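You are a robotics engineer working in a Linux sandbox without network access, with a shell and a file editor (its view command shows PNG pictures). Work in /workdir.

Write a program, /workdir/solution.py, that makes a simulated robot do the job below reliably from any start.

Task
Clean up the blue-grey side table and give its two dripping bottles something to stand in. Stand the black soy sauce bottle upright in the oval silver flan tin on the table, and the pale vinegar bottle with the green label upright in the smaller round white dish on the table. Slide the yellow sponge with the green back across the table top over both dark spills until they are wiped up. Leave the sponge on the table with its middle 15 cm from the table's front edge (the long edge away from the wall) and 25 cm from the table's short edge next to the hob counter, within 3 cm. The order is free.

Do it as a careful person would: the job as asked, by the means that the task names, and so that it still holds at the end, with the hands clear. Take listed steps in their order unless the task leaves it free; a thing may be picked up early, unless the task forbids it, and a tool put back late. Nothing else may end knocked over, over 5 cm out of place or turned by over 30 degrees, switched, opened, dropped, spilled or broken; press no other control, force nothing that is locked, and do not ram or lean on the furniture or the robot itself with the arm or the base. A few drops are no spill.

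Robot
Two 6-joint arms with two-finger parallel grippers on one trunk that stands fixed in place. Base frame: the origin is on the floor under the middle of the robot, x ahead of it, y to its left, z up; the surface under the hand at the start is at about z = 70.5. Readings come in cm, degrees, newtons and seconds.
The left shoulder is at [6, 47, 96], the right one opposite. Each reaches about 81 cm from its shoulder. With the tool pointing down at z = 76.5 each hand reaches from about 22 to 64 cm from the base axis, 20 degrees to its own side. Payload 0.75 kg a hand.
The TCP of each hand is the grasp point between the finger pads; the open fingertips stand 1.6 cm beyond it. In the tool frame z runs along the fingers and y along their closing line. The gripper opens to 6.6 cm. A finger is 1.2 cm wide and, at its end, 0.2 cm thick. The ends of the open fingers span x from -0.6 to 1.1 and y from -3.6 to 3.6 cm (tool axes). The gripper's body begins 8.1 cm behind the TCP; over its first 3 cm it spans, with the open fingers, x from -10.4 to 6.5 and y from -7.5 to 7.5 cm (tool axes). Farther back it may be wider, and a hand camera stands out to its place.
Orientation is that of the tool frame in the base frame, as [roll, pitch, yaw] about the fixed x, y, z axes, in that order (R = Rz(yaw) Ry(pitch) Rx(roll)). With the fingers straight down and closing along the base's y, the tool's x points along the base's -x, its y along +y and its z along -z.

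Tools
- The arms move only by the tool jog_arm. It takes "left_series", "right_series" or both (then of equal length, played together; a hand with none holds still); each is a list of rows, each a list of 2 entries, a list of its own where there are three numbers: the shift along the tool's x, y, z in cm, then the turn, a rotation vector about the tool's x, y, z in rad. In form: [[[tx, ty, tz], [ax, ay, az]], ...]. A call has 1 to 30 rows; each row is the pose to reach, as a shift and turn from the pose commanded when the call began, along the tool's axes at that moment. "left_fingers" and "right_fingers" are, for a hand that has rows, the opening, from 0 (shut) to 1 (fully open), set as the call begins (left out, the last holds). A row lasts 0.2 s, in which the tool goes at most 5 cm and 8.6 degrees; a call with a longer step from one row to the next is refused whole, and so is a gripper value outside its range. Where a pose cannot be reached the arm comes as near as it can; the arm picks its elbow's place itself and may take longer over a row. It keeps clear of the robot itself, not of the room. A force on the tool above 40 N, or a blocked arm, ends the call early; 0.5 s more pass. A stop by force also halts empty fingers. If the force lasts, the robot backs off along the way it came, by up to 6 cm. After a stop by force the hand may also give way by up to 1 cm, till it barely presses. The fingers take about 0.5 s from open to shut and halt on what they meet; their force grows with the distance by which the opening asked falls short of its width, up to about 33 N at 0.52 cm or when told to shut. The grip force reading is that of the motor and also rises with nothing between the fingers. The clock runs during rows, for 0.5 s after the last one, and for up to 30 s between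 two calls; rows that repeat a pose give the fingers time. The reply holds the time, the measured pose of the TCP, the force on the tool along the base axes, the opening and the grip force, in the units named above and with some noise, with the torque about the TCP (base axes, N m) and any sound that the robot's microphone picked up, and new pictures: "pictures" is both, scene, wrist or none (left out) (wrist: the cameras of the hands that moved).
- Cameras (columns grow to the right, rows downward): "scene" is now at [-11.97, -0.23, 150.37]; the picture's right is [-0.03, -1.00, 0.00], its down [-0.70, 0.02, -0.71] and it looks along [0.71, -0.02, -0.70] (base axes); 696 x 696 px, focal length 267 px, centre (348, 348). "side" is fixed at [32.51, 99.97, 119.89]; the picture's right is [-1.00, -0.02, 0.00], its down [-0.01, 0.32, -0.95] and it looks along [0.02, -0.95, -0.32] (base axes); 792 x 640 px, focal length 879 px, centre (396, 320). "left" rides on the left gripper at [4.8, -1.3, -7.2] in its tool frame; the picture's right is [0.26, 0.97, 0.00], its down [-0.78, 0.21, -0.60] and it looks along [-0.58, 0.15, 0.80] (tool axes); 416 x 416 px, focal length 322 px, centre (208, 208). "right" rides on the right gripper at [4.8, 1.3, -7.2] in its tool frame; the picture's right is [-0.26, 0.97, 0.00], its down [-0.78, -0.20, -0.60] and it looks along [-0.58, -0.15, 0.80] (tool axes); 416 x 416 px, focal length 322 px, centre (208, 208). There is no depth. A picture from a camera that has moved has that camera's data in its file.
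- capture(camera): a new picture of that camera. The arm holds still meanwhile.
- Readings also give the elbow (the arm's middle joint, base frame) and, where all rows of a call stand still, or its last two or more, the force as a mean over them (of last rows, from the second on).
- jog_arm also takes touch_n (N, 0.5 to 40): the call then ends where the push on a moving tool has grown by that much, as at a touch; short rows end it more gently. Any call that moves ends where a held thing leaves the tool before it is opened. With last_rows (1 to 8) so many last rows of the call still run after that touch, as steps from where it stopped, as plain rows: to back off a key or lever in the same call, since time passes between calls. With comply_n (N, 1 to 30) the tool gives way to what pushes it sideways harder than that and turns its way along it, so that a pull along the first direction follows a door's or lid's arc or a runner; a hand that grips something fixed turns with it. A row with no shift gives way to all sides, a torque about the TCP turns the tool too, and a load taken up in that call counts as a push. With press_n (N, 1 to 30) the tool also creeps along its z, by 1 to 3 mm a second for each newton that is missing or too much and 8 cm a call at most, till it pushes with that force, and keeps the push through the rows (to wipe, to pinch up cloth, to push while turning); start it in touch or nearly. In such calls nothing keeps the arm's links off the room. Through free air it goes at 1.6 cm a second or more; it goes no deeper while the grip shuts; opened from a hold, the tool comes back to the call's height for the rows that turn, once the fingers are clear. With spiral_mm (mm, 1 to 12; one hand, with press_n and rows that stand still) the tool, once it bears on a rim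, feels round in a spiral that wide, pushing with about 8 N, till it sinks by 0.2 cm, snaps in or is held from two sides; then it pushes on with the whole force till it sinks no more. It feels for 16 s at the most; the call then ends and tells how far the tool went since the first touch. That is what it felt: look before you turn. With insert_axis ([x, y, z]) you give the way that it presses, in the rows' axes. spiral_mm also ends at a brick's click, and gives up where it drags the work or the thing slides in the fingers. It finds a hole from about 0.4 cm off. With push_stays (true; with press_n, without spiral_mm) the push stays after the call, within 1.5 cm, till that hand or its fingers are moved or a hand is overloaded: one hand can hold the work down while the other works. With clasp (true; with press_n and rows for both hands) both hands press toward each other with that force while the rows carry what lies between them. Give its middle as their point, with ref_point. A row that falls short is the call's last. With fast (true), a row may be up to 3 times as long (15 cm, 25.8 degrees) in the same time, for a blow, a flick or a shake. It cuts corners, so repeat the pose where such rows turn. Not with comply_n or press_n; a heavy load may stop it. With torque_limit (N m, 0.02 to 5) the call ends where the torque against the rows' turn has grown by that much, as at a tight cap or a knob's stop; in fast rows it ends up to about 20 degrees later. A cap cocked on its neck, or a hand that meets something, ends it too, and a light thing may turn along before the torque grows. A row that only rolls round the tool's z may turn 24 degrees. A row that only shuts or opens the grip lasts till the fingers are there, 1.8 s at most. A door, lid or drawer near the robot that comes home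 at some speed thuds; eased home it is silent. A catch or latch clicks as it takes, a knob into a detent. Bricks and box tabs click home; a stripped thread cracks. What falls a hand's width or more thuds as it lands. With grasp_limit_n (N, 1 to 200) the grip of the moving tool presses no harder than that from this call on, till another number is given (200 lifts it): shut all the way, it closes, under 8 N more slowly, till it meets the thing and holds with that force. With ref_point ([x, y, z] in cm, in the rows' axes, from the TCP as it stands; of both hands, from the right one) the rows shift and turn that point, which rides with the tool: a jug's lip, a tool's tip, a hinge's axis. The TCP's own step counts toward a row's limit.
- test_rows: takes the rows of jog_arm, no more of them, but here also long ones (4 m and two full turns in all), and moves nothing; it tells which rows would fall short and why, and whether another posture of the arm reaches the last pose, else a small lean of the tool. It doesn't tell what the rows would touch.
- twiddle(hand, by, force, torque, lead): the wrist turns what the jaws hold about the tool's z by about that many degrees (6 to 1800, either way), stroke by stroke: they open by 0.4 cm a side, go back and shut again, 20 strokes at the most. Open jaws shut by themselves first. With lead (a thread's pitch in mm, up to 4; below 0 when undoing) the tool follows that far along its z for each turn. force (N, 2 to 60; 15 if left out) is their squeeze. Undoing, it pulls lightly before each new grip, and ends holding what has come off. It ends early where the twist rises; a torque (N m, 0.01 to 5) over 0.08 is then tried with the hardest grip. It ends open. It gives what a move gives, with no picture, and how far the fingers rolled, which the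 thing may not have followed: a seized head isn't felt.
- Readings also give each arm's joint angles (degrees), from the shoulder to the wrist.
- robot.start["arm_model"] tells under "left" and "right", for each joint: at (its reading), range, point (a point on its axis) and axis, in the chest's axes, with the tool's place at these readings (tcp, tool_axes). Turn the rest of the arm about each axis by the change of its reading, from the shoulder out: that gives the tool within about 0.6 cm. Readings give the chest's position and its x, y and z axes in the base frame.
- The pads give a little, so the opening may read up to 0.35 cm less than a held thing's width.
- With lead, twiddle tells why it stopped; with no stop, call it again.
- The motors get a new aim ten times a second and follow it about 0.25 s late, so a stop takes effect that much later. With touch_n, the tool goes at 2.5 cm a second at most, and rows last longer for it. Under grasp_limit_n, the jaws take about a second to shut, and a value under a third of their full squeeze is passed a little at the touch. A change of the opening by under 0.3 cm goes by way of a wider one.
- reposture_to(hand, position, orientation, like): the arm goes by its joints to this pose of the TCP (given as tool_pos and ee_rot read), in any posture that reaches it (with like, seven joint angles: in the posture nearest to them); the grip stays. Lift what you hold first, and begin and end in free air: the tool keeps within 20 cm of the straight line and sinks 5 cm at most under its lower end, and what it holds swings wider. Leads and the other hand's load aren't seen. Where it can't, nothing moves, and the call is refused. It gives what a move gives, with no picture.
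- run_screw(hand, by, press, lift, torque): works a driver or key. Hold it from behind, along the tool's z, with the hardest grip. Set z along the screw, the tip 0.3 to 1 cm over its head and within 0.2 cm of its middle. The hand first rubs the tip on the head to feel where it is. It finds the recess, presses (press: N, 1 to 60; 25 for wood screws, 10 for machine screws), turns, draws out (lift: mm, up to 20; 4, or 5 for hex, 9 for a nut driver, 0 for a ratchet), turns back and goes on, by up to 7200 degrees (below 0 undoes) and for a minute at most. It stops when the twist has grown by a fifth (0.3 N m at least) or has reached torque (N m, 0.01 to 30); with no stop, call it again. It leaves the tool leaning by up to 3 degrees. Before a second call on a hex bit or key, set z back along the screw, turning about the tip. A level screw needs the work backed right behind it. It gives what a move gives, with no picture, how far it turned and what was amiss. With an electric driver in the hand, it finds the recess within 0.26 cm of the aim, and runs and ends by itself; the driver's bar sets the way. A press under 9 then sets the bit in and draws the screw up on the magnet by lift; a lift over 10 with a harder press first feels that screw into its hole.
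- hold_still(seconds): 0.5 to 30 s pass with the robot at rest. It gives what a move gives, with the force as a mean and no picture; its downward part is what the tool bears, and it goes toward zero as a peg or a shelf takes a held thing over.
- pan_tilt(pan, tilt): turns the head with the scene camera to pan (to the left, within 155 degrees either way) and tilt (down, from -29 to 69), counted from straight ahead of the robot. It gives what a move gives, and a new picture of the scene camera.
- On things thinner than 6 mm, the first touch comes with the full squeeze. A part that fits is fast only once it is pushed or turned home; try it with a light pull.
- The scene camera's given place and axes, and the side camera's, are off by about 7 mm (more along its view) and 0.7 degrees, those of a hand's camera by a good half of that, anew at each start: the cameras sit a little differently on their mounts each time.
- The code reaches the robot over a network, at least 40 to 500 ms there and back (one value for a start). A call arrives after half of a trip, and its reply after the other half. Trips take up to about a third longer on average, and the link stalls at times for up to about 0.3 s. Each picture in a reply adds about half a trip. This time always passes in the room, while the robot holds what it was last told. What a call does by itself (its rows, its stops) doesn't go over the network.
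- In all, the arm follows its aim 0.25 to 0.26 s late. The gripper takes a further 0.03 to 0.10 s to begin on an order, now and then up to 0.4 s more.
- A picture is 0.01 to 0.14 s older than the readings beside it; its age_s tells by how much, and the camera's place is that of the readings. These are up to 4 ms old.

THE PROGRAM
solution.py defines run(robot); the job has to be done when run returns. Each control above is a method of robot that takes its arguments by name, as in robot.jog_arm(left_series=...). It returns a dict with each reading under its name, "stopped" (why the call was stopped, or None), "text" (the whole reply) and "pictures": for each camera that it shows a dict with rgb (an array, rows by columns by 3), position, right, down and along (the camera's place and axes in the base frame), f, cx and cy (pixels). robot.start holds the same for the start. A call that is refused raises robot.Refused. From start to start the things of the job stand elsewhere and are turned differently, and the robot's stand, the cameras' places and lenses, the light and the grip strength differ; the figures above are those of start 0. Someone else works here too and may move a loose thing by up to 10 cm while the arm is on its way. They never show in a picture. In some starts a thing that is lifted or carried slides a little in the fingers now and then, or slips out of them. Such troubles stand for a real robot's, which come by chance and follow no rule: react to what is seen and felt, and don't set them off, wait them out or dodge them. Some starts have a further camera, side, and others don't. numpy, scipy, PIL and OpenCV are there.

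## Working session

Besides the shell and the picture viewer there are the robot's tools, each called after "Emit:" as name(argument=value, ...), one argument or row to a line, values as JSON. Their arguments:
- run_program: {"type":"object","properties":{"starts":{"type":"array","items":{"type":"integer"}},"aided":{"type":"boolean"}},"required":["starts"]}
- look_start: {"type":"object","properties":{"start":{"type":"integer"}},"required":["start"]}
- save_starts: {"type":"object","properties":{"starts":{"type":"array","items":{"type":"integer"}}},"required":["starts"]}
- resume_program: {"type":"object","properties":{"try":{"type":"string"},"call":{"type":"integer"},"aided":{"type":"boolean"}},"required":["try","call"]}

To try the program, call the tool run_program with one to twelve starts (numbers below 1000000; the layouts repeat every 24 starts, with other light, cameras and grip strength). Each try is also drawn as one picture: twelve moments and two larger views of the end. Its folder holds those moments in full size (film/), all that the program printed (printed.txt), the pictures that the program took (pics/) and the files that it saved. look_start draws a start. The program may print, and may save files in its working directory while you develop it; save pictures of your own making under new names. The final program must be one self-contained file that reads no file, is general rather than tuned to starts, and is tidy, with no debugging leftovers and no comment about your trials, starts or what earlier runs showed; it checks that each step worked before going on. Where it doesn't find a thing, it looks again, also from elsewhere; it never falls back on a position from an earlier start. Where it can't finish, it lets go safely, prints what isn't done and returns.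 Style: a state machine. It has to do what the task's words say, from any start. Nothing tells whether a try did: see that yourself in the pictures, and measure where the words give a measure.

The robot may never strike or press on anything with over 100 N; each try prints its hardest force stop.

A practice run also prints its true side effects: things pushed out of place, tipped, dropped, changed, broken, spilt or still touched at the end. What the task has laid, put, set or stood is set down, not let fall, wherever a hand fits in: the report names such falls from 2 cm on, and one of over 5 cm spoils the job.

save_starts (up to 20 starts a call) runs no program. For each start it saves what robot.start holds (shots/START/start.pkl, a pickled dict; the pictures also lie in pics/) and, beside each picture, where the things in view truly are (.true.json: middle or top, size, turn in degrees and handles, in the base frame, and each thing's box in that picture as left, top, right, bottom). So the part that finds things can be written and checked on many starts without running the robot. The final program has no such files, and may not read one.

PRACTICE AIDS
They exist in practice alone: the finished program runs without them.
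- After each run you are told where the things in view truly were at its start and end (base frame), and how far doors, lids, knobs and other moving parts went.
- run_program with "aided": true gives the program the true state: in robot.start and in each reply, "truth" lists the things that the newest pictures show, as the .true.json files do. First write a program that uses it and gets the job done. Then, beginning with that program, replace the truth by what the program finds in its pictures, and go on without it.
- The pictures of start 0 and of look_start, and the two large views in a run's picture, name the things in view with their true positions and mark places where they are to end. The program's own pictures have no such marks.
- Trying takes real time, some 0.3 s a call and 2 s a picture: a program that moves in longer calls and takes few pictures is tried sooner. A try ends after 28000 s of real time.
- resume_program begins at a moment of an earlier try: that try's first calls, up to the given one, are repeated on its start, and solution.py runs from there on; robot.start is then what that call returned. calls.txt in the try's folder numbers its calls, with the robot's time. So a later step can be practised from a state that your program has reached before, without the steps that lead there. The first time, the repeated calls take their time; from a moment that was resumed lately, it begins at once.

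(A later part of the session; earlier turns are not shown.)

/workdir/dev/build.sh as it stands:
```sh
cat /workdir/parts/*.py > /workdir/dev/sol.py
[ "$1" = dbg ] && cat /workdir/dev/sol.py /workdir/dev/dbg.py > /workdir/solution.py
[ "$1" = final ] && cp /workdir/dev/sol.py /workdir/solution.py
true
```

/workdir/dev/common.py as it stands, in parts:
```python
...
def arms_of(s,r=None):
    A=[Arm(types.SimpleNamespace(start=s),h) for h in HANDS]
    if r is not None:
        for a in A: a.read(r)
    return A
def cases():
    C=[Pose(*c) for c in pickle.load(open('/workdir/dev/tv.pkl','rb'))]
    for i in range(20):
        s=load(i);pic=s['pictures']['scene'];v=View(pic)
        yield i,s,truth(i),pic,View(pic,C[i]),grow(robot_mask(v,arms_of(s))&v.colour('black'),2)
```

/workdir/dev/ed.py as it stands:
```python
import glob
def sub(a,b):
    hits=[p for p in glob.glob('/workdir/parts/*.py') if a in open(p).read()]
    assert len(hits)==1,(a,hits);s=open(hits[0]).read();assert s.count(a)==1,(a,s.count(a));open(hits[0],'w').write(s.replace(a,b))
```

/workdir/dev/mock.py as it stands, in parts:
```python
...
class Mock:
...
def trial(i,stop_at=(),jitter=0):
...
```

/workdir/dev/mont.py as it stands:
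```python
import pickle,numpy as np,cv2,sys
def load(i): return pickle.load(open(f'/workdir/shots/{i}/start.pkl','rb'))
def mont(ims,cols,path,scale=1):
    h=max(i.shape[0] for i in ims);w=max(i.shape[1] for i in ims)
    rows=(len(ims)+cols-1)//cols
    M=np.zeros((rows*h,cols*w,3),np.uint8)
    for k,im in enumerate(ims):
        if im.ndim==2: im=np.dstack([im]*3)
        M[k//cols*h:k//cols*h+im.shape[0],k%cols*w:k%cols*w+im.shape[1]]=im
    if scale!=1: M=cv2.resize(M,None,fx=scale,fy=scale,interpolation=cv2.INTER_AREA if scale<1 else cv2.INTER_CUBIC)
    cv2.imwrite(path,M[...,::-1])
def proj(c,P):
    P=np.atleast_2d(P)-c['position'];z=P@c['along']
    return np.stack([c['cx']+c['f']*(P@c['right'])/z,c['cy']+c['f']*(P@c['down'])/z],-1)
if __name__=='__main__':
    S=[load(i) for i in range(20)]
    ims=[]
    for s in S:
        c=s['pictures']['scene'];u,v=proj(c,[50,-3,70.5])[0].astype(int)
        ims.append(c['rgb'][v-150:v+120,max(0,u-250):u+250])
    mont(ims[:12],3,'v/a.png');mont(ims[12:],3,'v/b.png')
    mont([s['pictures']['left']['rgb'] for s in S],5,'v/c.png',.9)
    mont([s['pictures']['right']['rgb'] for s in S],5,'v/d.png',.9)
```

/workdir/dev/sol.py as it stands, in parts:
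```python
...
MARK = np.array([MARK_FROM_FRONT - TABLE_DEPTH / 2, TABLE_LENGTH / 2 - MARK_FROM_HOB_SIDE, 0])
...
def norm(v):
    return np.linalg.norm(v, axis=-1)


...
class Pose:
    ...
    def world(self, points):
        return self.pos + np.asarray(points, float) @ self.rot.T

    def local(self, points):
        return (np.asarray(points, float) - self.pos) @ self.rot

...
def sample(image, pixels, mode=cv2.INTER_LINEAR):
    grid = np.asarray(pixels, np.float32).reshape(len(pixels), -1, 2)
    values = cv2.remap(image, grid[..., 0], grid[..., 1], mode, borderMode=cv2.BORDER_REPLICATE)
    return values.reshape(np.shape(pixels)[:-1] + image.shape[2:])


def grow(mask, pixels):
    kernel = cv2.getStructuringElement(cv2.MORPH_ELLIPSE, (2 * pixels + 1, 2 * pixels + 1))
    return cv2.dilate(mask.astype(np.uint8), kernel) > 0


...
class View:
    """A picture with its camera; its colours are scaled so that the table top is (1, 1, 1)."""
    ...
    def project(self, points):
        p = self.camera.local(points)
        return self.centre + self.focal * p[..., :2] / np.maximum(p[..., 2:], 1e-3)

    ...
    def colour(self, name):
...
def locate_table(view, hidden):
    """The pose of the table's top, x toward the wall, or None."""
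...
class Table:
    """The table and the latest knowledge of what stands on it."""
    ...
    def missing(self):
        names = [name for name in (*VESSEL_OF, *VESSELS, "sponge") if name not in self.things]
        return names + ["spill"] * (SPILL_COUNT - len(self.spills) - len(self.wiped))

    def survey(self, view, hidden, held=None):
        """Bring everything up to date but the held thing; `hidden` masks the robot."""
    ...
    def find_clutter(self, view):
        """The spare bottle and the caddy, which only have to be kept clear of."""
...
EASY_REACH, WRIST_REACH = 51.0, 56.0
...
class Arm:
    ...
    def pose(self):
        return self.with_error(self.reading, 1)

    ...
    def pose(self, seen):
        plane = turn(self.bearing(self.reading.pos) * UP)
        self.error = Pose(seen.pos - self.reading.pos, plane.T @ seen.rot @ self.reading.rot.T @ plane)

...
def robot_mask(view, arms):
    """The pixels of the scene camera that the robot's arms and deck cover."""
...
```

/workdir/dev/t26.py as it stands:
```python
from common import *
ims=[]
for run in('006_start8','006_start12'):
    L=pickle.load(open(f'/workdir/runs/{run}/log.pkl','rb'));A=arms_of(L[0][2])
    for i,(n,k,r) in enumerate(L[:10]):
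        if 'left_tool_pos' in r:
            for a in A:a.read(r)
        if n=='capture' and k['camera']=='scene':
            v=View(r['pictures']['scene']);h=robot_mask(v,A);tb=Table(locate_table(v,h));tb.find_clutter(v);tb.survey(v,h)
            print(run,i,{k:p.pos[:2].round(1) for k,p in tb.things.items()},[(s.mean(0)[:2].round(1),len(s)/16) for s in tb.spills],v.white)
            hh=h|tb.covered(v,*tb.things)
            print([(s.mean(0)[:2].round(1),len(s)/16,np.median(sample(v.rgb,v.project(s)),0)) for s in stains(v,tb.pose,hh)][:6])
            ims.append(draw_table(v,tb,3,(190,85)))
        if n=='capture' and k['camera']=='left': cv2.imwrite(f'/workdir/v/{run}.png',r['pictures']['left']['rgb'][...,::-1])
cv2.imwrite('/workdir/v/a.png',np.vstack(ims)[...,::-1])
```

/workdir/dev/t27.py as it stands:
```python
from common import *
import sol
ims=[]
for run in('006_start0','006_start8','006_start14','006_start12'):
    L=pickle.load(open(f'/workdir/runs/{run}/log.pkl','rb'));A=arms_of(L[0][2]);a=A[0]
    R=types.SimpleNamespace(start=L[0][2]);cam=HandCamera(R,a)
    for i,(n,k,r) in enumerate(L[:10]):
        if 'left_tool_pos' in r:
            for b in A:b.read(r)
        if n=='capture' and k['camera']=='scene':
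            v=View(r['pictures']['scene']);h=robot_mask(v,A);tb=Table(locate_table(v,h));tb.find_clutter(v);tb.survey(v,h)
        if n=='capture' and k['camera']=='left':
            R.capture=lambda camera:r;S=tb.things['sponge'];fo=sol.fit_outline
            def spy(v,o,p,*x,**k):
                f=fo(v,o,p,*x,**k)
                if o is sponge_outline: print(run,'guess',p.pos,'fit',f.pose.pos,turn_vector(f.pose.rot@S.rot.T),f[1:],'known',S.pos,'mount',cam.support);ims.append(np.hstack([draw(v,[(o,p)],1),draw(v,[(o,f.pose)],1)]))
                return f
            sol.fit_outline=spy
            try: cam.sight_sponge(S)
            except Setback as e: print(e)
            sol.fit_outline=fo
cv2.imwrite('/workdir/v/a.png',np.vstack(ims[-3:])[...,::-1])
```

```bash
cd /workdir/dev; cat > t9.py <<'E'
from common import *
for i,s,T,pic,tv,hid in cases():
    v=View(pic);h=robot_mask(v,arms_of(s));h=grow(h&v.colour('black'),2);p=locate_table(v,h)
    if p is None: print(i,'no table');continue
    tb=Table(p);tb.find_clutter(v);tb.survey(v,h);d=tb.mark-T['table'].world(MARK)
    print(i,'miss',tb.missing(),[n for n in('caddy','spare bottle') if n not in tb.things],'off',{n:round(float(norm((q.pos-T[n].pos-d)[:2])),1) for n,q in tb.things.items() if n in T},[tb.pose.local(tb.things[n].pos)[:2].round(0).tolist() for n in('caddy','spare bottle') if n in tb.things],[round(float(np.median(sample(v.rgb,v.project(sp))[:,2])),2) for sp in tb.spills])
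E
python t9.py; sed -i 's/tb.survey(v,h)/tb.find_clutter(v);tb.survey(v,h)/' t26.py t27.py; python t26.py | grep start | cut -c1-400; python t27.py | cut -c1-130
```

```text
0 miss [] ['caddy'] off {'soy': 0.5, 'vinegar': 0.6, 'sponge': 0.6, 'tin': 0.4, 'dish': 0.5} [[8.0, -30.0]] [0.06, 0.07]
1 miss [] ['caddy', 'spare bottle'] off {'soy': 0.3, 'vinegar': 0.7, 'sponge': 0.3, 'tin': 0.5, 'dish': 0.8} [] [0.06, 0.07]
2 miss [] [] off {'soy': 0.8, 'vinegar': 1.5, 'sponge': 0.4, 'tin': 0.9, 'dish': 1.3} [[16.0, 35.0], [5.0, -29.0]] [0.07, 0.08]
3 miss [] ['spare bottle'] off {'soy': 0.7, 'vinegar': 0.7, 'sponge': 0.8, 'tin': 0.9, 'dish': 1.0} [[16.0, 35.0]] [0.05, 0.06]
4 miss [] [] off {'soy': 0.5, 'vinegar': 0.5, 'sponge': 0.4, 'tin': 0.5, 'dish': 0.5} [[17.0, 36.0], [5.0, -30.0]] [0.07, 0.07]
5 miss [] ['spare bottle'] off {'soy': 0.4, 'vinegar': 1.2, 'sponge': 0.3, 'tin': 0.4, 'dish': 1.2} [[18.0, 41.0]] [0.06, 0.06]
6 miss [] ['spare bottle'] off {'soy': 0.4, 'vinegar': 0.7, 'sponge': 0.2, 'tin': 0.3, 'dish': 0.4} [[17.0, 35.0]] [0.05, 0.06]
7 miss [] [] off {'soy': 0.3, 'vinegar': 0.3, 'sponge': 0.2, 'tin': 0.1, 'dish': 0.2} [[19.0, 43.0], [7.0, -30.0]] [0.06, 0.06]
8 miss [] [] off {'soy': 0.5, 'vinegar': 0.7, 'sponge': 0.3, 'tin': 0.2, 'dish': 0.7} [[17.0, 35.0], [7.0, -30.0]] [0.06, 0.09]
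9 miss [] ['caddy'] off {'soy': 0.8, 'vinegar': 0.7, 'sponge': 0.4, 'tin': 0.4, 'dish': 0.4} [[7.0, -31.0]] [0.06, 0.08]
10 miss [] [] off {'soy': 0.3, 'vinegar': 0.9, 'sponge': 0.5, 'tin': 0.8, 'dish': 0.8} [[18.0, 41.0], [7.0, -31.0]] [0.07, 0.09]
11 miss [] ['caddy', 'spare bottle'] off {'soy': 0.1, 'vinegar': 0.1, 'sponge': 0.1, 'tin': 0.2, 'dish': 0.1} [] [0.07, 0.07]
12 miss ['sponge'] ['caddy'] off {'soy': 0.4, 'vinegar': 0.5, 'tin': 0.5, 'dish': 0.4} [[8.0, -30.0]] [0.05, 0.05]
13 miss [] ['caddy', 'spare bottle'] off {'soy': 0.5, 'vinegar': 0.5, 'sponge': 0.5, 'tin': 0.6, 'dish': 0.7} [] [0.06, 0.06]
14 miss [] ['caddy', 'spare bottle'] off {'soy': 0.4, 'vinegar': 0.6, 'sponge': 0.2, 'tin': 0.2, 'dish': 0.6} [] [0.05, 0.08]
15 miss [] ['caddy', 'spare bottle'] off {'soy': 0.1, 'vinegar': 0.1, 'sponge': 0.2, 'tin': 0.0, 'dish': 0.3} [] [0.05, 0.08]
16 miss ['dish'] ['spare bottle'] off {'soy': 0.1, 'vinegar': 0.2, 'sponge': 0.3, 'tin': 0.4} [[27.0, 31.0]] [0.06, 0.07]
17 miss [] [] off {'soy': 0.8, 'vinegar': 0.9, 'sponge': 0.6, 'tin': 0.7, 'dish': 0.8} [[17.0, 34.0], [7.0, -31.0]] [0.05, 0.06]
18 miss [] [] off {'soy': 0.4, 'vinegar': 0.3, 'sponge': 0.1, 'tin': 0.2, 'dish': 0.2} [[17.0, 35.0], [7.0, -31.0]] [0.08, 0.09]
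19 miss [] [] off {'soy': 0.3, 'vinegar': 0.2, 'sponge': 0.4, 'tin': 0.3, 'dish': 0.1} [[33.0, 30.0], [7.0, -30.0]] [0.05, 0.08]
006_start8 5 {'spare bottle': array([ 66.1, -24.4]), 'caddy': array([76.2, 41.4]), 'soy': array([32.5,  3.6]), 'vinegar': array([ 46.1, -17.8]), 'sponge': array([57.3, 27.7]), 'tin': array([65.6, 11.3]), 'dish': array([48.1, -5.2])} [(array([35.1, 17. ]), 33.875), (array([36.3, 31.1]), 37.1875)] [56.63 64.35 63.5 ]
006_start12 5 {'spare bottle': array([ 69.9, -39.7]), 'caddy': array([78.6, 24.9]), 'soy': array([36. , -9.1]), 'vinegar': array([ 45.2, -34.1]), 'sponge': array([62.5, 11. ]), 'tin': array([ 67. , -15.9]), 'dish': array([ 58.2, -34.7])} [(array([38.7,  1. ]), 29.375), (array([39.4, 14.8]), 35.4375)] [38.24 45.29 44.4 ]
006_start0 guess [47.05 23.24 70.5 ] fit [47.19 22.93 70.72] [0.47 0.08 2.49] (1.0, 1.0) known [47.41 21.87 70.5 ] mount 0.9930555
006_start0 guess [47.92 22.73 70.5 ] fit [47.18 22.93 70.72] [0.53 0.19 2.51] (1.0, 1.0) known [47.41 21.87 70.5 ] mount 0.9930555
006_start0 guess [46.55 22.37 70.5 ] fit [47.2  22.93 70.72] [ 0.67 -0.08  2.56] (1.0, 1.0) known [47.41 21.87 70.5 ] mount 0.9930
006_start0 guess [47.41 21.87 70.5 ] fit [47.19 22.94 70.72] [0.74 0.04 2.56] (1.0, 1.0) known [47.41 21.87 70.5 ] mount 0.9930555
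006_start8 guess [56.2 26.  70.5] fit [55.78 25.95 70.99] [-1.29 -1.19  2.36] (0.8484848484848485, 1.0) known [57.3  27.67 70.5 ] 
006_start8 guess [55.37 26.55 70.5 ] fit [55.78 25.95 70.99] [-1.31 -1.23  2.35] (0.8484848484848485, 1.0) known [57.3  27.67 70.5
006_start8 guess [55.65 25.16 70.5 ] fit [55.79 25.96 70.99] [-1.06 -1.35  2.38] (0.8484848484848485, 1.0) known [57.3  27.67 70.5
006_start8 guess [57.04 25.45 70.5 ] fit [55.78 25.96 71.  ] [-1.28 -1.13  2.37] (0.8484848484848485, 1.0) known [57.3  27.67 70.5
006_start14 guess [50.11 16.41 70.5 ] fit [50.45 16.68 70.5 ] [ 0.98 -0.08 -3.17] (0.7121212121212122, 1.0) known [52.32 16.06 70.
006_start14 guess [51.06 16.71 70.5 ] fit [50.46 16.67 70.49] [ 0.7   0.22 -3.32] (0.7121212121212122, 1.0) known [52.32 16.06 70.
006_start14 guess [49.16 16.1  70.5 ] fit [50.44 16.69 70.51] [ 1.26 -0.41 -2.99] (0.7121212121212122, 1.0) known [52.32 16.06 70.
006_start14 guess [52.01 17.01 70.5 ] fit [50.46 16.67 70.48] [ 0.51  0.55 -3.44] (0.7121212121212122, 1.0) known [52.32 16.06 70.
006_start12 guess [62.3  13.19 70.5 ] fit [63.15 12.27 69.92] [0.22 1.1  0.85] (1.0, 0.8636363636363636) known [62.47 10.96 70.5 ]
006_start12 guess [61.92 12.26 70.5 ] fit [63.16 12.27 69.92] [0.37 1.01 1.16] (1.0, 0.8636363636363636) known [62.47 10.96 70.5 ]
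006_start12 guess [63.22 12.81 70.5 ] fit [63.18 12.26 69.91] [0.14 1.1  0.7 ] (1.0, 0.8787878787878788) known [62.47 10.96 70.5 ]
006_start12 guess [62.67 14.11 70.5 ] fit [63.14 12.28 69.93] [-0.01  1.25  0.37] (1.0, 0.8636363636363636) known [62.47 10.96 70.
```

```bash
cd /workdir/dev; python - <<'E'
from ed import sub
sub('np.sqrt((WRIST_REACH + 2) ** 2 - span[2] ** 2)','np.sqrt((WRIST_REACH - 1) ** 2 - span[2] ** 2)')
E
sh build.sh; grep -n "m.room=" mock.py | cut -c1-260; python - <<'E'
import sys;sys.path.insert(0,'/workdir/dev')
import mock
from mock import *
g=Mock.go
def go(m,h,c):
    r=m.room;g(m,h,c)
    if m.room<min(r,2): print(m.n,h,m.p[h].pos,m.room,m.job.plan and m.job.plan.thing)
Mock.go=go;trial(0)
E
```

```text
8:        m.cmd={h:m.A[h].command for h in HANDS};m.p={h:m.A[h].reading for h in HANDS};m.w=dict.fromkeys(HANDS,6.6);m.held={};m.t=0;m.n=0;m.stop_at=stop_at;m.rub=0;m.room=9;m.reach=0;m.pics=0
23:        m.room=min(m.room,tb.clearance(np.vstack([a.balls(p,m.w[h]),posts_of(n,m.T[n])]) if h in m.held else a.balls(p,m.w[h]),n))
25 right [56.82 -2.04 94.53] 1.8953184465312858 soy
25 right [56.82 -2.04 94.13] 1.5020213233385475 soy
26 right [56.82 -2.04 93.73] 1.0997052059232941 soy
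26 right [56.82 -2.04 93.33] 0.7014106168470078 soy
26 right [56.82 -2.04 93.33] 0.7014106168469936 soy
27 right [56.82 -2.04 92.93] 0.2991010076706089 soy
27 right [56.82 -2.04 92.53] -0.09918722209091024 soy
28 right [56.82 -2.04 92.13] -0.5014904057147249 soy
28 right [56.82 -2.04 91.73] -0.8997723675636906 soy
29 right [56.82 -2.04 91.38] -1.2500012006238763 soy
29 right [56.82 -2.04 91.38] -1.2500012383432648 soy
29 right [56.82 -2.04 91.38] -1.2500012418725874 soy
30 right [56.82 -2.04 91.38] -1.2500012668079052 soy
30 right [56.82 -2.04 91.38] -1.2500012945501937 soy
30 right [56.82 -2.04 91.38] -1.2500013150379687 soy
The job is done.
0 () sim 134 calls 45 room -1.3 reach 53.1 cpu 1.2 {'sponge': 1, 'soy': 1, 'vinegar': 1}
```

```bash
cd /workdir/dev; sed -i 's/if h in m.held else a.balls(p,m.w\[h\])/if h in m.held and m.T[n].pos[2]>74.8 else a.balls(p,m.w[h])/' mock.py; python mock.py | grep -v "job is done" | cut -c1-60; sh build.sh dbg
```

```text
0 () sim 134 calls 45 room 2.8 reach 53.1 cpu 1.2 {'sponge':
1 () sim 132 calls 45 room 2.9 reach 55.2 cpu 1.2 {'soy': 1,
2 () sim 130 calls 45 room 2.8 reach 55.7 cpu 1.2 {'soy': 1,
3 () sim 135 calls 46 room 2.9 reach 55.2 cpu 1.3 {'soy': 1,
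4 () sim 133 calls 45 room 2.7 reach 55.2 cpu 1.2 {'sponge':
5 () sim 132 calls 45 room 2.8 reach 55.7 cpu 1.3 {'soy': 1,
6 () sim 134 calls 45 room 2.7 reach 53.6 cpu 1.3 {'soy': 1,
7 () sim 129 calls 45 room 2.7 reach 55.2 cpu 1.2 {'soy': 1,
8 () sim 134 calls 45 room 2.2 reach 57.3 cpu 1.3 {'soy': 1,
9 () sim 133 calls 45 room 2.9 reach 55.2 cpu 1.3 {'soy': 1,
10 () sim 135 calls 45 room 2.8 reach 55.2 cpu 1.3 {'soy': 1
11 () sim 135 calls 46 room 2.2 reach 55.2 cpu 2.1 {'sponge'
12 () sim 135 calls 45 room 2.9 reach 55.2 cpu 1.2 {'soy': 1
13 () sim 132 calls 45 room 2.6 reach 55.2 cpu 1.2 {'soy': 1
14 () sim 131 calls 45 room 2.8 reach 55.2 cpu 1.2 {'soy': 1
15 () sim 133 calls 45 room 2.8 reach 55.2 cpu 1.3 {'soy': 1
16 () sim 136 calls 45 room 1.8 reach 55.2 cpu 1.3 {'soy': 1
17 () sim 131 calls 45 room 2.9 reach 55.2 cpu 1.1 {'soy': 1
18 () sim 132 calls 45 room 2.8 reach 55.2 cpu 1.2 {'soy': 1
19 () sim 133 calls 46 room 2.3 reach 53.7 cpu 1.2 {'soy': 1
```

Emit:
run_program(
  starts=[26,33,34,35,36,37],
  aided=true,
)

```text
start 26: the program ran to its end; ended at 171 s after 83 calls; force stops 0; side effects: none; picture: runs/007_start26/film.png
truly, at the start (base frame, cm): soy sauce bottle middle [43.5, 1.1, 81.5], turned -141.0 degrees; flan mould middle [56.6, 7.6, 72.3], turned 6.0 degrees; cane vinegar bottle middle [27.8, -29.9, 81.5], turned -29.0 degrees; dipping dish middle [46.3, -17.3, 71.7], turned 154.0 degrees; sponge middle [45.9, 23.7, 72.1]; side table top top [53.0, 0.0, 70.5], turned -180.0 degrees; utensil caddy middle [70.0, 35.0, 79.0], turned -180.0 degrees; fish sauce bottle middle [60.0, -30.0, 80.0], turned -180.0 degrees
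truly, at the end (base frame, cm): soy sauce bottle middle [56.8, 7.4, 81.9], turned -127.0 degrees; flan mould middle [56.6, 7.6, 72.3], turned 6.0 degrees; cane vinegar bottle middle [46.1, -16.9, 82.6], turned -30.0 degrees; dipping dish middle [46.0, -17.2, 71.7], turned 155.0 degrees; sponge middle [37.1, 30.2, 72.1]; side table top top [53.0, 0.0, 70.5], turned -180.0 degrees; fish sauce bottle middle [60.0, -30.0, 80.0], turned -180.0 degrees
1.0} mark [38.2 31.2] []
   70 r t 149.1 at [ 47.42 -16.3   95.24] miss [-0.06  0.03  0.01] [ 0.5 -0.2 -0.4] F [-13.6, -9.6, -4.9] w 2.43 33.1 j [-0.4 19.9 -0.7]
   71 fit held_cap 0.20 1.00 [ 46.98 -16.68  96.37] [ 0.  0. -0.] from [ 46.97 -16.67  96.36]
      cap in hand [-0.35 -0.08 -1.17] foot [ 47.03 -16.5    4.54]
   72 fit watch_bottle 1.00 0.90 [ 47.42 -16.27  75.04] [ 0.6 -0.3 -0. ] from [ 47.03 -16.5   75.04]
   72 survey caddy [71.7 36.7] dish [ 47.1 -16.7] soy [58.2  8.3] z0.4 lean 0.6 spare bottle [ 61.8 -29.9] sponge [38.2 31.5] 6 tin [57.9  8.5] 7 vinegar [ 47.4 -16.3] z4.5 lean 1.1 {'tin': 0.75, 'dish': 1.0} mark [38.2 31.2] []
   73 r t 152.3 at [ 47.56 -16.39  95.19] miss [ 0.11 -0.05 -0.02] [-0.3 -0.   0.1] F [-1.3, -1.4, -10.9] w 2.43 32.8 j [-0.4 21.4 -1.9]
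   74 fit held_cap 0.20 1.00 [ 47.15 -16.73  96.33] [-0. -0. -0.] from [ 47.15 -16.74  96.32]
      cap in hand [-0.35 -0.08 -1.17] foot [ 47.16 -16.84   4.5 ]
   75 fit watch_bottle 1.00 0.89 [ 47.11 -16.85  75.  ] [-0.   0.5 -0. ] from [ 47.16 -16.84  75.  ]
   75 survey caddy [71.7 36.7] dish [ 47.1 -16.7] soy [58.2  8.4] z0.4 lean 0.6 spare bottle [ 61.8 -29.9] sponge [38.2 31.5] 6 tin [57.6  8.1] -2 vinegar [ 47.1 -16.8] z4.5 lean 0.6 {'tin': 0.36, 'dish': 1.0} mark [38.2 31.2] []
== stand_bottle 75 t 152.3 real 495
   76 r t 156.1 at [ 47.48 -16.34  93.45] miss [ 0.01 -0.    0.04] [-0.1 -0.2  0.1] F [3.3, 0.3, 3.4] w 2.43 33.1 j [-0.2 17.3 -2.4]
   77 r t 158.0 at [ 47.55 -16.3   92.54] miss [ 0.08  0.04 -0.07] [ 0.1 -0.1 -0.3] F [1.4, 1.9, 3.7] w 2.43 33.1 j [-0.5 15.7 -1.6]
   78 r t 159.6 at [ 47.55 -16.28  91.89] miss [0.08 0.06 0.08] [ 0.3 -0.2 -0. ] F [1.3, 2.5, 3.7] w 2.43 33.1 j [ 0.1 14.2 -2.3]
   79 r t 161.6 at [ 47.72 -16.14  91.72] miss [0.25 0.2  0.71] [ 0.5 -1.   0.4] F [1.2, 1.3, 8.0] w 2.43 32.9 j [ 0.5 12.8 -3.3]
   80 fit held_cap 0.20 1.00 [ 47.29 -16.5   92.86] [-0.1 -0.   0. ] from [ 47.29 -16.52  92.82]
      cap in hand [-0.38 -0.07 -1.19] foot [ 47.64 -16.3    1.03]
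   81 grip 1 6.57 0.1 [ 47.76 -16.22  91.66]
== look 81 t 164.2 real 521
   82 r t 169.6 at [ 30.33 -37.96 107.45] miss [-0.11  0.16 -0.05] [1.3 1.  0.3] F [11.1, 5.9, 4.7] w 6.57 0.0 j [ 0.3 92.7 -0.8]
   83 survey caddy [71.7 37. ] dish [ 47.1 -16.7] soy [58.2  8.3] z0.4 lean 0.5 spare bottle [ 61.7 -29.9] sponge [38.2 31.5] 6 tin [57.6  8.2] -2 vinegar [ 47.  -16.6] z1.0 lean 1.1 {'tin': 0.36, 'dish': 1.0} mark [38.2 31.2] []
== choose 83 t 169.6 real 533
The job is done.
real 533 cpu 6

start 33: the program ran to its end; ended at 207 s after 110 calls; force stops 0; side effects: none; picture: runs/007_start33/film.png
truly, at the start (base frame, cm): soy sauce bottle middle [41.8, -0.8, 81.5], turned -177.0 degrees; flan mould middle [60.6, -1.6, 72.3], turned 7.0 degrees; cane vinegar bottle middle [45.0, -27.4, 81.5], turned -50.0 degrees; dipping dish middle [57.7, -18.7, 71.7], turned 51.0 degrees; sponge middle [61.6, 21.8, 72.1]; side table top top [63.0, 0.0, 70.5], turned 180.0 degrees
truly, at the end (base frame, cm): soy sauce bottle middle [41.8, -0.8, 81.5], turned -177.0 degrees; flan mould middle [60.6, -1.6, 72.3], turned 7.0 degrees; cane vinegar bottle middle [57.7, -18.7, 82.5], turned -49.0 degrees; dipping dish middle [57.6, -18.8, 71.7], turned 50.0 degrees; sponge middle [47.3, 30.0, 72.1]; side table top top [63.0, 0.0, 70.5], turned 180.0 degrees
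 F [2.2, -1.1, -16.6] w 2.45 32.9 j [-0.6 14.5  4.3]
== carry_bottle 97 t 190.7 real 643
   98 fit held_cap 0.36 1.00 [ 45.79 -27.59  96.55] [ 0.1  0.1 -0. ] from [ 45.8  -27.58  96.55]
      cap in hand [-0.39 -0.03 -1.19] foot [ 46.03 -27.41   4.73]
   99 fit watch_bottle 0.96 0.96 [ 46.26 -27.72  75.23] [-0.4 -0.5  0. ] from [ 46.03 -27.41  75.23]
   99 survey caddy [81.6 36.3] dish [ 58.7 -18.8] soy [42.6 -0.6] z0.0 lean 0.1 spare bottle [ 71.7 -30.5] sponge [48.4 30.7] 104 tin [61.9 -1.5] 14 vinegar [ 46.3 -27.7] z4.7 lean 1.1 {'tin': 0.78, 'dish': 1.0} mark [48.2 30.4] []
   100 r t 194.2 at [ 59.23 -18.64  95.16] miss [ 0.05 -0.06 -0.01] [ 0.3 -0.1  0.1] F [-17.7, -9.1, -5.5] w 2.45 33.2 j [ 0.6 27.1  3.7]
   101 fit held_cap 0.27 1.00 [ 58.88 -18.91  96.28] [ 0.1  0.1 -0. ] from [ 58.87 -18.88  96.27]
      cap in hand [-0.4  -0.06 -1.19] foot [ 58.91 -18.78   4.45]
   102 fit watch_bottle 1.00 0.95 [ 59.12 -18.75  74.95] [-0.1  0.2 -0. ] from [ 58.91 -18.78  74.95]
   102 survey caddy [81.6 36.3] dish [ 58.7 -18.8] soy [42.6 -0.6] z0.0 lean 0.1 spare bottle [ 71.7 -30.5] sponge [48.3 30.7] 104 tin [61.9 -1.5] 13 vinegar [ 59.1 -18.8] z4.5 lean 0.3 {'tin': 0.78, 'dish': 1.0} mark [48.2 30.4] []
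== stand_bottle 102 t 194.2 real 657
   103 r t 196.1 at [ 59.24 -18.57  93.39] miss [ 0.07 -0.01  0.02] [-0.  -0.3  0.3] F [2.1, 0.3, 2.3] w 2.45 33.3 j [ 0.3 23.5  3.6]
   104 r t 197.5 at [ 59.17 -18.53  92.64] miss [0.   0.03 0.07] [-0.2 -0.1  0.3] F [1.1, -0.9, 2.2] w 2.45 33.2 j [ 0.1 22.7  3.9]
   105 r t 198.9 at [ 59.16 -18.68  91.8 ] miss [-0.01 -0.12  0.03] [-0.1  0.1  0.1] F [-0.7, 0.7, 2.8] w 2.45 32.7 j [ 0.3 21.4  3.8]
   106 r t 200.3 at [ 59.36 -18.51  91.74] miss [0.19 0.05 0.77] [-0.  -1.1  0.4] F [-1.2, -0.8, 8.0] w 2.45 32.7 j [-0.3 20.   4. ]
   107 fit held_cap 0.39 1.00 [ 58.94 -18.79  92.88] [0.3 0.2 0. ] from [ 58.96 -18.8   92.85]
      cap in hand [-0.42 -0.04 -1.22] foot [ 59.33 -18.75   1.06]
   108 grip 1 6.55 0.1 [ 59.34 -18.61  91.62]
== look 108 t 201.8 real 676
   109 r t 207.0 at [ 30.34 -38.5  107.45] miss [-0.06 -0.38 -0.05] [-3.3 -0.1  0.5] F [11.8, 4.6, 3.0] w 6.55 0.0 j [-0.4 92.2 -2.2]
   110 survey caddy [81.6 36.3] dish [ 58.7 -18.8] soy [42.6 -0.6] z0.0 lean 0.1 spare bottle [ 71.7 -30.5] sponge [48.3 30.7] 104 tin [61.9 -1.5] 13 vinegar [ 58.8 -18.9] z1.0 lean 0.6 {'tin': 0.78, 'dish': 1.0} mark [48.2 30.4] []
== choose 110 t 207.0 real 686
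Not done: the soy bottle is not seen upright in the tin.
real 686 cpu 12

start 34: the program ran to its end; ended at 262 s after 121 calls; force stops 0; side effects: none; picture: runs/007_start34/film.png
truly, at the start (base frame, cm): soy sauce bottle middle [29.1, -8.4, 81.5], turned 19.0 degrees; flan mould middle [59.5, 2.4, 72.3], turned 25.0 degrees; cane vinegar bottle middle [29.7, -26.9, 81.5], turned 5.0 degrees; dipping dish middle [47.4, -15.3, 71.7], turned 153.0 degrees; sponge middle [41.6, 1.5, 72.1]; side table top top [53.0, -5.0, 70.5], turned -180.0 degrees; fish sauce bottle middle [60.0, -35.0, 80.0], turned -180.0 degrees
truly, at the end (base frame, cm): soy sauce bottle middle [29.1, -8.4, 81.5], turned 19.0 degrees; flan mould middle [59.5, 2.4, 72.3], turned 25.0 degrees; cane vinegar bottle middle [47.3, -15.3, 82.5], turned 2.0 degrees; dipping dish middle [47.3, -15.4, 71.7], turned 154.0 degrees; sponge middle [36.9, 25.1, 72.1]; side table top top [53.0, -5.0, 70.5], turned -180.0 degrees; fish sauce bottle middle [60.0, -35.0, 80.0], turned -180.0 degrees
9   95.55] miss [0.09 0.09 0.17] [ 0.5 -0.3  0.1] F [-15.0, -9.5, -5.6] w 2.49 32.8 j [ 0.8 18.8 -3.6]
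   109 fit held_cap 0.27 0.88 [ 46.13 -16.18  96.52] [0.2 0.1 0. ] from [ 46.1  -16.14  96.52]
      cap in hand [-0.32 -0.01 -0.99] foot [ 46.28 -16.02   4.69]
   110 fit watch_bottle 1.00 0.96 [ 46.79 -16.41  75.19] [-0.  -0.5  0. ] from [ 46.28 -16.02  75.19]
   110 survey caddy [69.8 29.5] dish [ 46.1 -16.2] soy [28. -9.] z0.0 lean 0.5 spare bottle [ 58.7 -36.3] sponge [36.5 24.8] 141 tin [58.5  1.4] 26 vinegar [ 46.8 -16.4] z4.7 lean 1.0 {'tin': 1.0, 'dish': 0.84} mark [36.1 24.7] []
   111 r t 245.2 at [ 46.49 -15.95  95.5 ] miss [ 0.12 -0.    0.13] [ 0.1 -0.3 -0.2] F [-7.8, -7.9, -3.2] w 2.49 32.6 j [-0.8 19.7 -1.6]
   112 fit held_cap 0.27 1.00 [ 46.16 -16.29  96.52] [0.1 0.1 0. ] from [ 46.13 -16.24  96.51]
      cap in hand [-0.32 -0.07 -1.  ] foot [ 46.31 -16.28   4.69]
   113 fit watch_bottle 1.00 0.95 [ 46.18 -16.12  75.19] [0.3 0.2 0. ] from [ 46.31 -16.28  75.19]
   113 survey caddy [69.8 29.5] dish [ 46.1 -16.2] soy [28. -9.] z0.0 lean 0.5 spare bottle [ 58.7 -36.3] sponge [36.5 24.8] 141 tin [58.5  1.4] 26 vinegar [ 46.2 -16.1] z4.7 lean 0.3 {'tin': 1.0, 'dish': 0.84} mark [36.1 24.7] []
== stand_bottle 113 t 245.2 real 817
   114 r t 248.6 at [ 46.3  -15.85  93.68] miss [-0.03  0.07  0.11] [ 0.3  0.1 -0. ] F [1.2, 2.4, 2.8] w 2.49 32.3 j [ 0.7 16.7 -3.3]
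   115 r t 250.3 at [ 46.48 -16.1   92.86] miss [ 0.15 -0.18  0.09] [-0.4 -0.4  0.1] F [2.6, 1.0, 2.2] w 2.49 33.2 j [-1.1 15.5 -2.4]
   116 r t 252.0 at [ 46.41 -15.94  92.08] miss [ 0.08 -0.02  0.11] [ 0.2 -0.1 -0. ] F [3.2, 1.6, 2.7] w 2.49 33.4 j [ 0.8 13.9 -3.8]
   117 r t 253.7 at [ 46.57 -15.81  91.83] miss [0.24 0.11 0.66] [ 0.4 -0.6 -0.2] F [2.3, 0.0, 7.6] w 2.49 32.8 j [-0.6 12.8 -2.1]
   118 fit held_cap 0.27 1.00 [ 46.23 -16.11  92.88] [-0.1 -0.1  0. ] from [ 46.24 -16.13  92.86]
      cap in hand [-0.34 -0.04 -1.  ] foot [ 46.48 -15.96   1.06]
   119 grip 1 6.6 0.2 [ 46.37 -15.94  91.6 ]
== look 119 t 255.9 real 841
   120 r t 261.1 at [ 30.35 -38.38 107.4 ] miss [-0.09 -0.26 -0.1 ] [ 1.4  1.8 -0.1] F [7.7, 4.6, 2.7] w 6.6 0.0 j [-0.2 91.6  0.4]
   121 survey caddy [69.8 29.5] dish [ 46.1 -16.2] soy [28. -9.] z0.0 lean 0.5 spare bottle [ 58.7 -36.2] sponge [36.5 24.8] 141 tin [58.5  1.4] 26 vinegar [ 46.  -16.3] z1.0 lean 0.9 {'tin': 1.0, 'dish': 0.84} mark [36.1 24.7] []
== choose 121 t 261.1 real 852
Not done: the soy bottle is not seen upright in the tin.
real 852 cpu 15

start 35: the program ran to its end; ended at 157 s after 90 calls; force stops 0; side effects: none; picture: runs/007_start35/film.png
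truly, at the start (base frame, cm): soy sauce bottle middle [45.3, -13.7, 81.5], turned 66.0 degrees; flan mould middle [49.0, 2.2, 72.3], turned -86.0 degrees; cane vinegar bottle middle [50.4, -26.2, 81.5], turned -136.0 degrees; dipping dish middle [59.1, -10.4, 71.7], turned 99.0 degrees; sponge middle [60.9, 16.3, 72.1]; side table top top [63.0, 0.0, 70.5], turned -180.0 degrees
truly, at the end (base frame, cm): soy sauce bottle middle [49.2, 2.2, 81.9], turned 75.0 degrees; flan mould middle [49.0, 2.2, 72.3], turned -86.0 degrees; cane vinegar bottle middle [59.2, -10.3, 82.5], turned -126.0 degrees; dipping dish middle [59.0, -10.4, 71.7], turned 99.0 degrees; sponge middle [47.8, 30.5, 72.1]; side table top top [63.0, 0.0, 70.5], turned -180.0 degrees
9.93 -25.84  95.54] miss [-0.02  0.01  0.29] [-0.  -0.8 -0. ] F [1.2, 1.3, -14.8] w 2.48 33.7 j [-1.4  5.2 -1.2]
== carry_bottle 77 t 138.8 real 547
   78 fit held_cap 0.36 1.00 [ 49.35 -26.06  96.56] [ 0.6  0.3 -0. ] from [ 49.36 -26.05  96.57]
      cap in hand [-0.42  0.05 -1.15] foot [ 50.08 -26.18   4.75]
   79 fit watch_bottle 0.94 0.89 [ 50.22 -25.78  75.25] [ 1.1  0.3 -0. ] from [ 50.08 -26.18  75.25]
   79 survey caddy [79.7 34.7] dish [ 58.5 -10.5] soy [49.3  2.1] z0.4 lean 1.8 spare bottle [ 68.8 -29.9] sponge [47.8 30.1] 122 tin [48.6  2. ] 92 vinegar [ 50.2 -25.8] z4.8 lean 1.8 {'tin': 1.0, 'dish': 1.0} mark [47.1 29.4] []
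   80 r t 142.7 at [ 59.18 -10.38  95.31] miss [ 0.13 -0.18  0.06] [-0.   0.  -0.1] F [-15.5, -12.7, -5.4] w 2.48 33.1 j [ 0.2 22.6 -3. ]
   81 fit held_cap 0.36 1.00 [ 58.72 -10.7   96.32] [-0.2 -0.1 -0. ] from [ 58.69 -10.66  96.32]
      cap in hand [-0.43  0.01 -1.15] foot [ 58.73 -10.68   4.49]
   82 fit watch_bottle 1.00 0.94 [ 58.7  -10.8   74.99] [ 0.2  0.2 -0. ] from [ 58.73 -10.68  74.99]
   82 survey caddy [79.7 34.7] dish [ 58.5 -10.5] soy [49.3  2.1] z0.4 lean 1.8 spare bottle [ 68.8 -29.9] sponge [47.8 30.1] 121 tin [48.6  2. ] 92 vinegar [ 58.7 -10.8] z4.5 lean 0.3 {'tin': 1.0, 'dish': 1.0} mark [47.1 29.4] []
== stand_bottle 82 t 142.7 real 565
   83 r t 144.8 at [ 59.09 -10.32  93.53] miss [ 0.07 -0.15  0.08] [-0.5 -0.8  0.3] F [2.8, 2.6, 1.9] w 2.48 33.1 j [-0.8 19.3 -3.4]
   84 r t 146.3 at [ 58.97 -10.11  92.64] miss [-0.05  0.06 -0.01] [-0.   0.2 -0. ] F [1.9, -0.7, 2.6] w 2.48 33.2 j [-0.2 18.9 -2.8]
   85 r t 147.5 at [ 59.05 -10.16  91.87] miss [0.03 0.01 0.02] [0.1 0.  0.1] F [2.4, 2.2, 2.6] w 2.48 32.7 j [ 0.5 17.5 -3.6]
   86 r t 148.9 at [ 59.18 -10.08  91.83] miss [0.16 0.09 0.78] [ 0.6 -0.6 -0.2] F [1.3, -0.9, 5.4] w 2.48 32.9 j [ 0.  16.4 -3. ]
   87 fit held_cap 0.36 0.94 [ 58.75 -10.44  92.88] [-0.5 -0.4 -0. ] from [ 58.73 -10.41  92.86]
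      cap in hand [-0.45 -0.02 -1.16] foot [ 58.98 -10.17   1.06]
   88 grip 1 6.59 0.0 [ 59.11 -10.05  91.78]
== look 88 t 150.7 real 586
   89 r t 156.3 at [ 30.45 -38.24 107.43] miss [ 0.04 -0.14 -0.07] [ 0.3  0.7 -0.4] F [11.1, 5.8, 4.0] w 6.59 0.0 j [-0.5 93.3  1.6]
   90 survey caddy [79.7 34.7] dish [ 58.5 -10.5] soy [49.3  2.1] z0.4 lean 1.8 spare bottle [ 68.8 -29.9] sponge [47.8 30.1] 121 tin [48.6  2. ] 92 vinegar [ 58.7 -10.5] z1.0 lean 0.5 {'tin': 1.0, 'dish': 1.0} mark [47.1 29.4] []
== choose 90 t 156.3 real 602
The job is done.
real 602 cpu 7

start 36: the program ran to its end; ended at 290 s after 163 calls; force stops 0; side effects: sponge was laid on the spill, not wiped over it; picture: runs/007_start36/film.png
truly, at the start (base frame, cm): soy sauce bottle middle [36.3, -9.1, 81.5], turned -158.0 degrees; flan mould middle [67.7, -16.1, 72.3], turned 139.0 degrees; cane vinegar bottle middle [45.4, -34.1, 81.5], turned 139.0 degrees; dipping dish middle [58.5, -34.8, 71.7], turned 125.0 degrees; sponge middle [63.1, 10.9, 72.1]; side table top top [63.0, -10.0, 70.5], turned 180.0 degrees
truly, at the end (base frame, cm): soy sauce bottle middle [36.3, -9.1, 81.5], turned -158.0 degrees; flan mould middle [67.7, -16.1, 72.3], turned 139.0 degrees; cane vinegar bottle middle [58.6, -34.8, 82.5], turned 135.0 degrees; dipping dish middle [58.5, -34.9, 71.7], turned 125.0 degrees; sponge middle [63.9, 10.3, 72.1]; side table top top [63.0, -10.0, 70.5], turned 180.0 degrees
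1  75.4 ]
   151 survey caddy [82.4 25.3] dish [ 60.5 -35.3] soy [37.7 -9. ] z0.0 lean 0.6 spare bottle [ 72.5 -41. ] sponge [66.4 10.6] 67 tin [ 69.6 -16.4] 132 vinegar [ 47.  -33.9] z4.9 lean 1.7 {'tin': 1.0, 'dish': 0.75} mark [49.1 20.5] [([40.7, 1.3], 30), ([41.7, 15.4], 37)]
   152 r t 276.9 at [ 60.87 -34.95  95.32] miss [-0.03  0.18 -0.02] [ 0.4  0.3 -0. ] F [-16.9, -4.3, -5.4] w 2.5 22.8 j [  0.7  24.5 -12.3]
   153 fit held_cap 0.23 1.00 [ 60.38 -35.12  96.33] [-0.2 -0.  -0. ] from [ 60.38 -35.16  96.31]
      cap in hand [-0.31  0.02 -1.07] foot [ 60.26 -34.95   4.51]
   154 fit watch_bottle 1.00 0.90 [ 60.49 -35.28  75.01] [-0.5  0.2 -0. ] from [ 60.26 -34.95  75.01]
   154 survey caddy [82.4 25.3] dish [ 60.5 -35.3] soy [37.7 -9. ] z0.0 lean 0.7 spare bottle [ 72.5 -41. ] sponge [66.4 10.6] 66 tin [ 69.6 -16.4] 132 vinegar [ 60.5 -35.3] z4.5 lean 0.5 {'tin': 1.0, 'dish': 0.75} mark [49.1 20.5] [([40.7, 1.3], 30), ([41.7, 15.4], 37)]
== stand_bottle 154 t 276.9 real 877
   155 r t 278.7 at [ 61.01 -35.29  93.65] miss [ 0.1  -0.14  0.13] [-0.2  0.3 -0.3] F [4.0, 1.2, 2.5] w 2.5 23.1 j [ -0.7  21.2 -10.6]
   156 r t 279.9 at [ 60.95 -35.21  93.5 ] miss [ 0.04 -0.06 -0.02] [-0.1 -0.   0. ] F [10.8, 3.1, -2.0] w 2.5 23.1 j [ -0.1  20.5 -11.4]
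   157 r t 281.1 at [ 60.93 -35.16  92.72] miss [ 0.02 -0.01 -0.  ] [-0.2  0.3 -0. ] F [3.5, -0.1, 3.1] w 2.5 22.9 j [ -0.3  19.8 -11. ]
   158 r t 282.2 at [ 60.93 -35.13  91.91] miss [ 0.02  0.02 -0.01] [-0.1  0.4  0. ] F [3.0, 1.0, 2.5] w 2.5 23.4 j [  0.   18.4 -11.3]
   159 r t 283.4 at [ 61.14 -35.04  91.78] miss [0.23 0.11 0.66] [ 0.3 -0.4 -0.2] F [2.0, 0.0, 7.9] w 2.5 22.9 j [  0.3  16.9 -11.4]
   160 fit held_cap 0.36 1.00 [ 60.65 -35.24  92.81] [-0.5 -0.1  0. ] from [ 60.64 -35.22  92.79]
      cap in hand [-0.33 -0.01 -1.08] foot [ 60.79 -35.07   0.99]
   161 grip 1 6.6 0.1 [ 61.07 -35.19  91.67]
== look 161 t 284.9 real 895
   162 r t 289.9 at [ 30.19 -38.09 107.49] miss [-0.23  0.02 -0.01] [ 5.8  4.6 -0. ] F [10.4, 4.6, 4.9] w 6.6 0.1 j [ 0.4 93.8  6.8]
   163 survey caddy [82.4 25.5] dish [ 60.5 -35.3] soy [37.7 -9. ] z0.0 lean 0.6 spare bottle [ 72.5 -41. ] sponge [66.4 10.6] 66 tin [ 69.6 -16.4] 132 vinegar [ 60.2 -35.5] z1.0 lean 1.6 {'tin': 1.0, 'dish': 0.75} mark [49.1 20.5] [([40.7, 1.3], 30), ([41.7, 15.4], 37)]
== choose 163 t 289.9 real 905
Not done: the soy bottle is not seen upright in the tin; the spills are not both seen wiped up; the sponge is not seen at its place.
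real 905 cpu 20

start 37: the program ran to its end; ended at 309 s after 190 calls; force stops 0; side effects: none; picture: runs/007_start37/film.png
truly, at the start (base frame, cm): soy sauce bottle middle [44.8, -7.3, 81.5], turned -86.0 degrees; flan mould middle [56.9, -10.2, 72.3], turned -94.0 degrees; cane vinegar bottle middle [36.6, -24.4, 81.5], turned 14.0 degrees; dipping dish middle [59.4, -29.9, 71.7], turned -28.0 degrees; sponge middle [54.1, 17.5, 72.1]; side table top top [58.0, -10.0, 70.5], turned 180.0 degrees
truly, at the end (base frame, cm): soy sauce bottle middle [57.0, -9.9, 81.9], turned -96.0 degrees; flan mould middle [56.9, -10.2, 72.3], turned -94.0 degrees; cane vinegar bottle middle [59.5, -29.7, 82.6], turned -12.0 degrees; dipping dish middle [59.3, -29.6, 71.7], turned -27.0 degrees; sponge middle [42.4, 19.8, 72.1]; fish sauce bottle middle [65.0, -40.0, 80.0], turned 180.0 degrees
290.5 real 893
   177 fit held_cap 0.30 1.00 [ 66.68 -21.7   96.3 ] [0. 0. 0.] from [ 66.71 -21.73  96.31]
      cap in hand [-0.26  0.03 -0.92] foot [ 67.02 -21.54   4.48]
   178 fit watch_bottle 0.89 0.96 [ 67.31 -21.87  74.98] [-0.7 -0.5 -0. ] from [ 67.02 -21.54  74.98]
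   178 survey caddy [74.6 25.2] dish [ 59.  -29.4] soy [57.2 -9.8] z0.4 lean 2.3 spare bottle [ 64.5 -39.5] sponge [42.3 19.8] 88 tin [ 56.4 -10.1] 85 vinegar [ 67.3 -21.9] z4.5 lean 1.5 {'tin': 0.78, 'dish': 1.0} mark [42. 20.] []
   179 r t 293.9 at [ 59.49 -29.12  95.87] miss [-0.08  0.16  0.26] [ 0.2 -0.8  0.2] F [19.0, 5.7, -8.8] w 2.5 32.7 j [ 0.3 -1.6  0.7]
   180 fit held_cap 0.27 1.00 [ 58.74 -29.28  96.62] [0.6 0.2 0. ] from [ 58.81 -29.3   96.62]
      cap in hand [-0.23  0.07 -0.96] foot [ 59.06 -29.17   4.8 ]
   181 fit watch_bottle 0.89 1.00 [ 59.27 -29.2   75.3 ] [-0.   0.2 -0. ] from [ 59.06 -29.17  75.3 ]
   181 survey caddy [74.6 25.2] dish [ 59.  -29.4] soy [57.2 -9.8] z0.4 lean 2.3 spare bottle [ 64.5 -39.5] sponge [42.3 19.8] 88 tin [ 56.4 -10.1] 85 vinegar [ 59.3 -29.2] z4.8 lean 0.7 {'tin': 0.78, 'dish': 1.0} mark [42. 20.] []
== stand_bottle 181 t 293.9 real 903
   182 r t 296.5 at [ 59.69 -29.44  94.08] miss [ 0.05 -0.14  0.27] [ 0.  -0.3 -0.4] F [2.6, -0.7, 3.1] w 2.5 32.8 j [ 5.1 -4.2 -4. ]
   183 r t 297.8 at [ 59.63 -29.3   93.72] miss [-0.01  0.   -0.09] [-0.4 -0.  -0. ] F [-9.6, -2.3, -0.3] w 2.5 33.2 j [ 4.1 -4.2 -3.3]
   184 r t 299.1 at [ 59.64 -29.25  93.13] miss [0.   0.05 0.12] [-0.1 -0.2  0.2] F [2.8, 2.4, 3.4] w 2.5 32.6 j [-0.8 -5.5  1.5]
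   185 r t 300.6 at [ 59.67 -29.3   92.35] miss [0.03 0.   0.14] [ 0.1  0.1 -0.1] F [3.1, 1.3, 4.0] w 2.5 32.7 j [ 0.1 -6.4  1. ]
   186 r t 302.1 at [ 59.83 -29.27  92.19] miss [0.19 0.03 0.78] [ 0.  -1.   0.5] F [2.0, 3.0, 7.9] w 2.5 32.7 j [-2.9 -8.1  3.2]
   187 fit held_cap 0.27 1.00 [ 59.2  -29.4   92.97] [0.2 0.1 0. ] from [ 59.12 -29.42  92.93]
      cap in hand [-0.31  0.07 -0.92] foot [ 59.57 -29.36   1.15]
   188 grip 1 6.59 0.1 [ 59.88 -29.4   92.13]
== look 188 t 303.8 real 919
   189 r t 308.9 at [ 30.35 -38.28 107.37] miss [-0.07 -0.17 -0.13] [-0.6  0.1  0.2] F [12.3, 2.4, 3.3] w 6.59 0.0 j [-0.4 91.1 -4. ]
   190 survey caddy [74.6 25. ] dish [ 59.  -29.4] soy [57.2 -9.8] z0.4 lean 2.3 spare bottle [ 64.5 -39.6] sponge [42.3 19.8] 88 tin [ 56.4 -10.1] 85 vinegar [ 59.1 -29.2] z1.0 lean 0.6 {'tin': 0.78, 'dish': 1.0} mark [42. 20.] []
== choose 190 t 308.9 real 926
The job is done.
real 926 cpu 14
```

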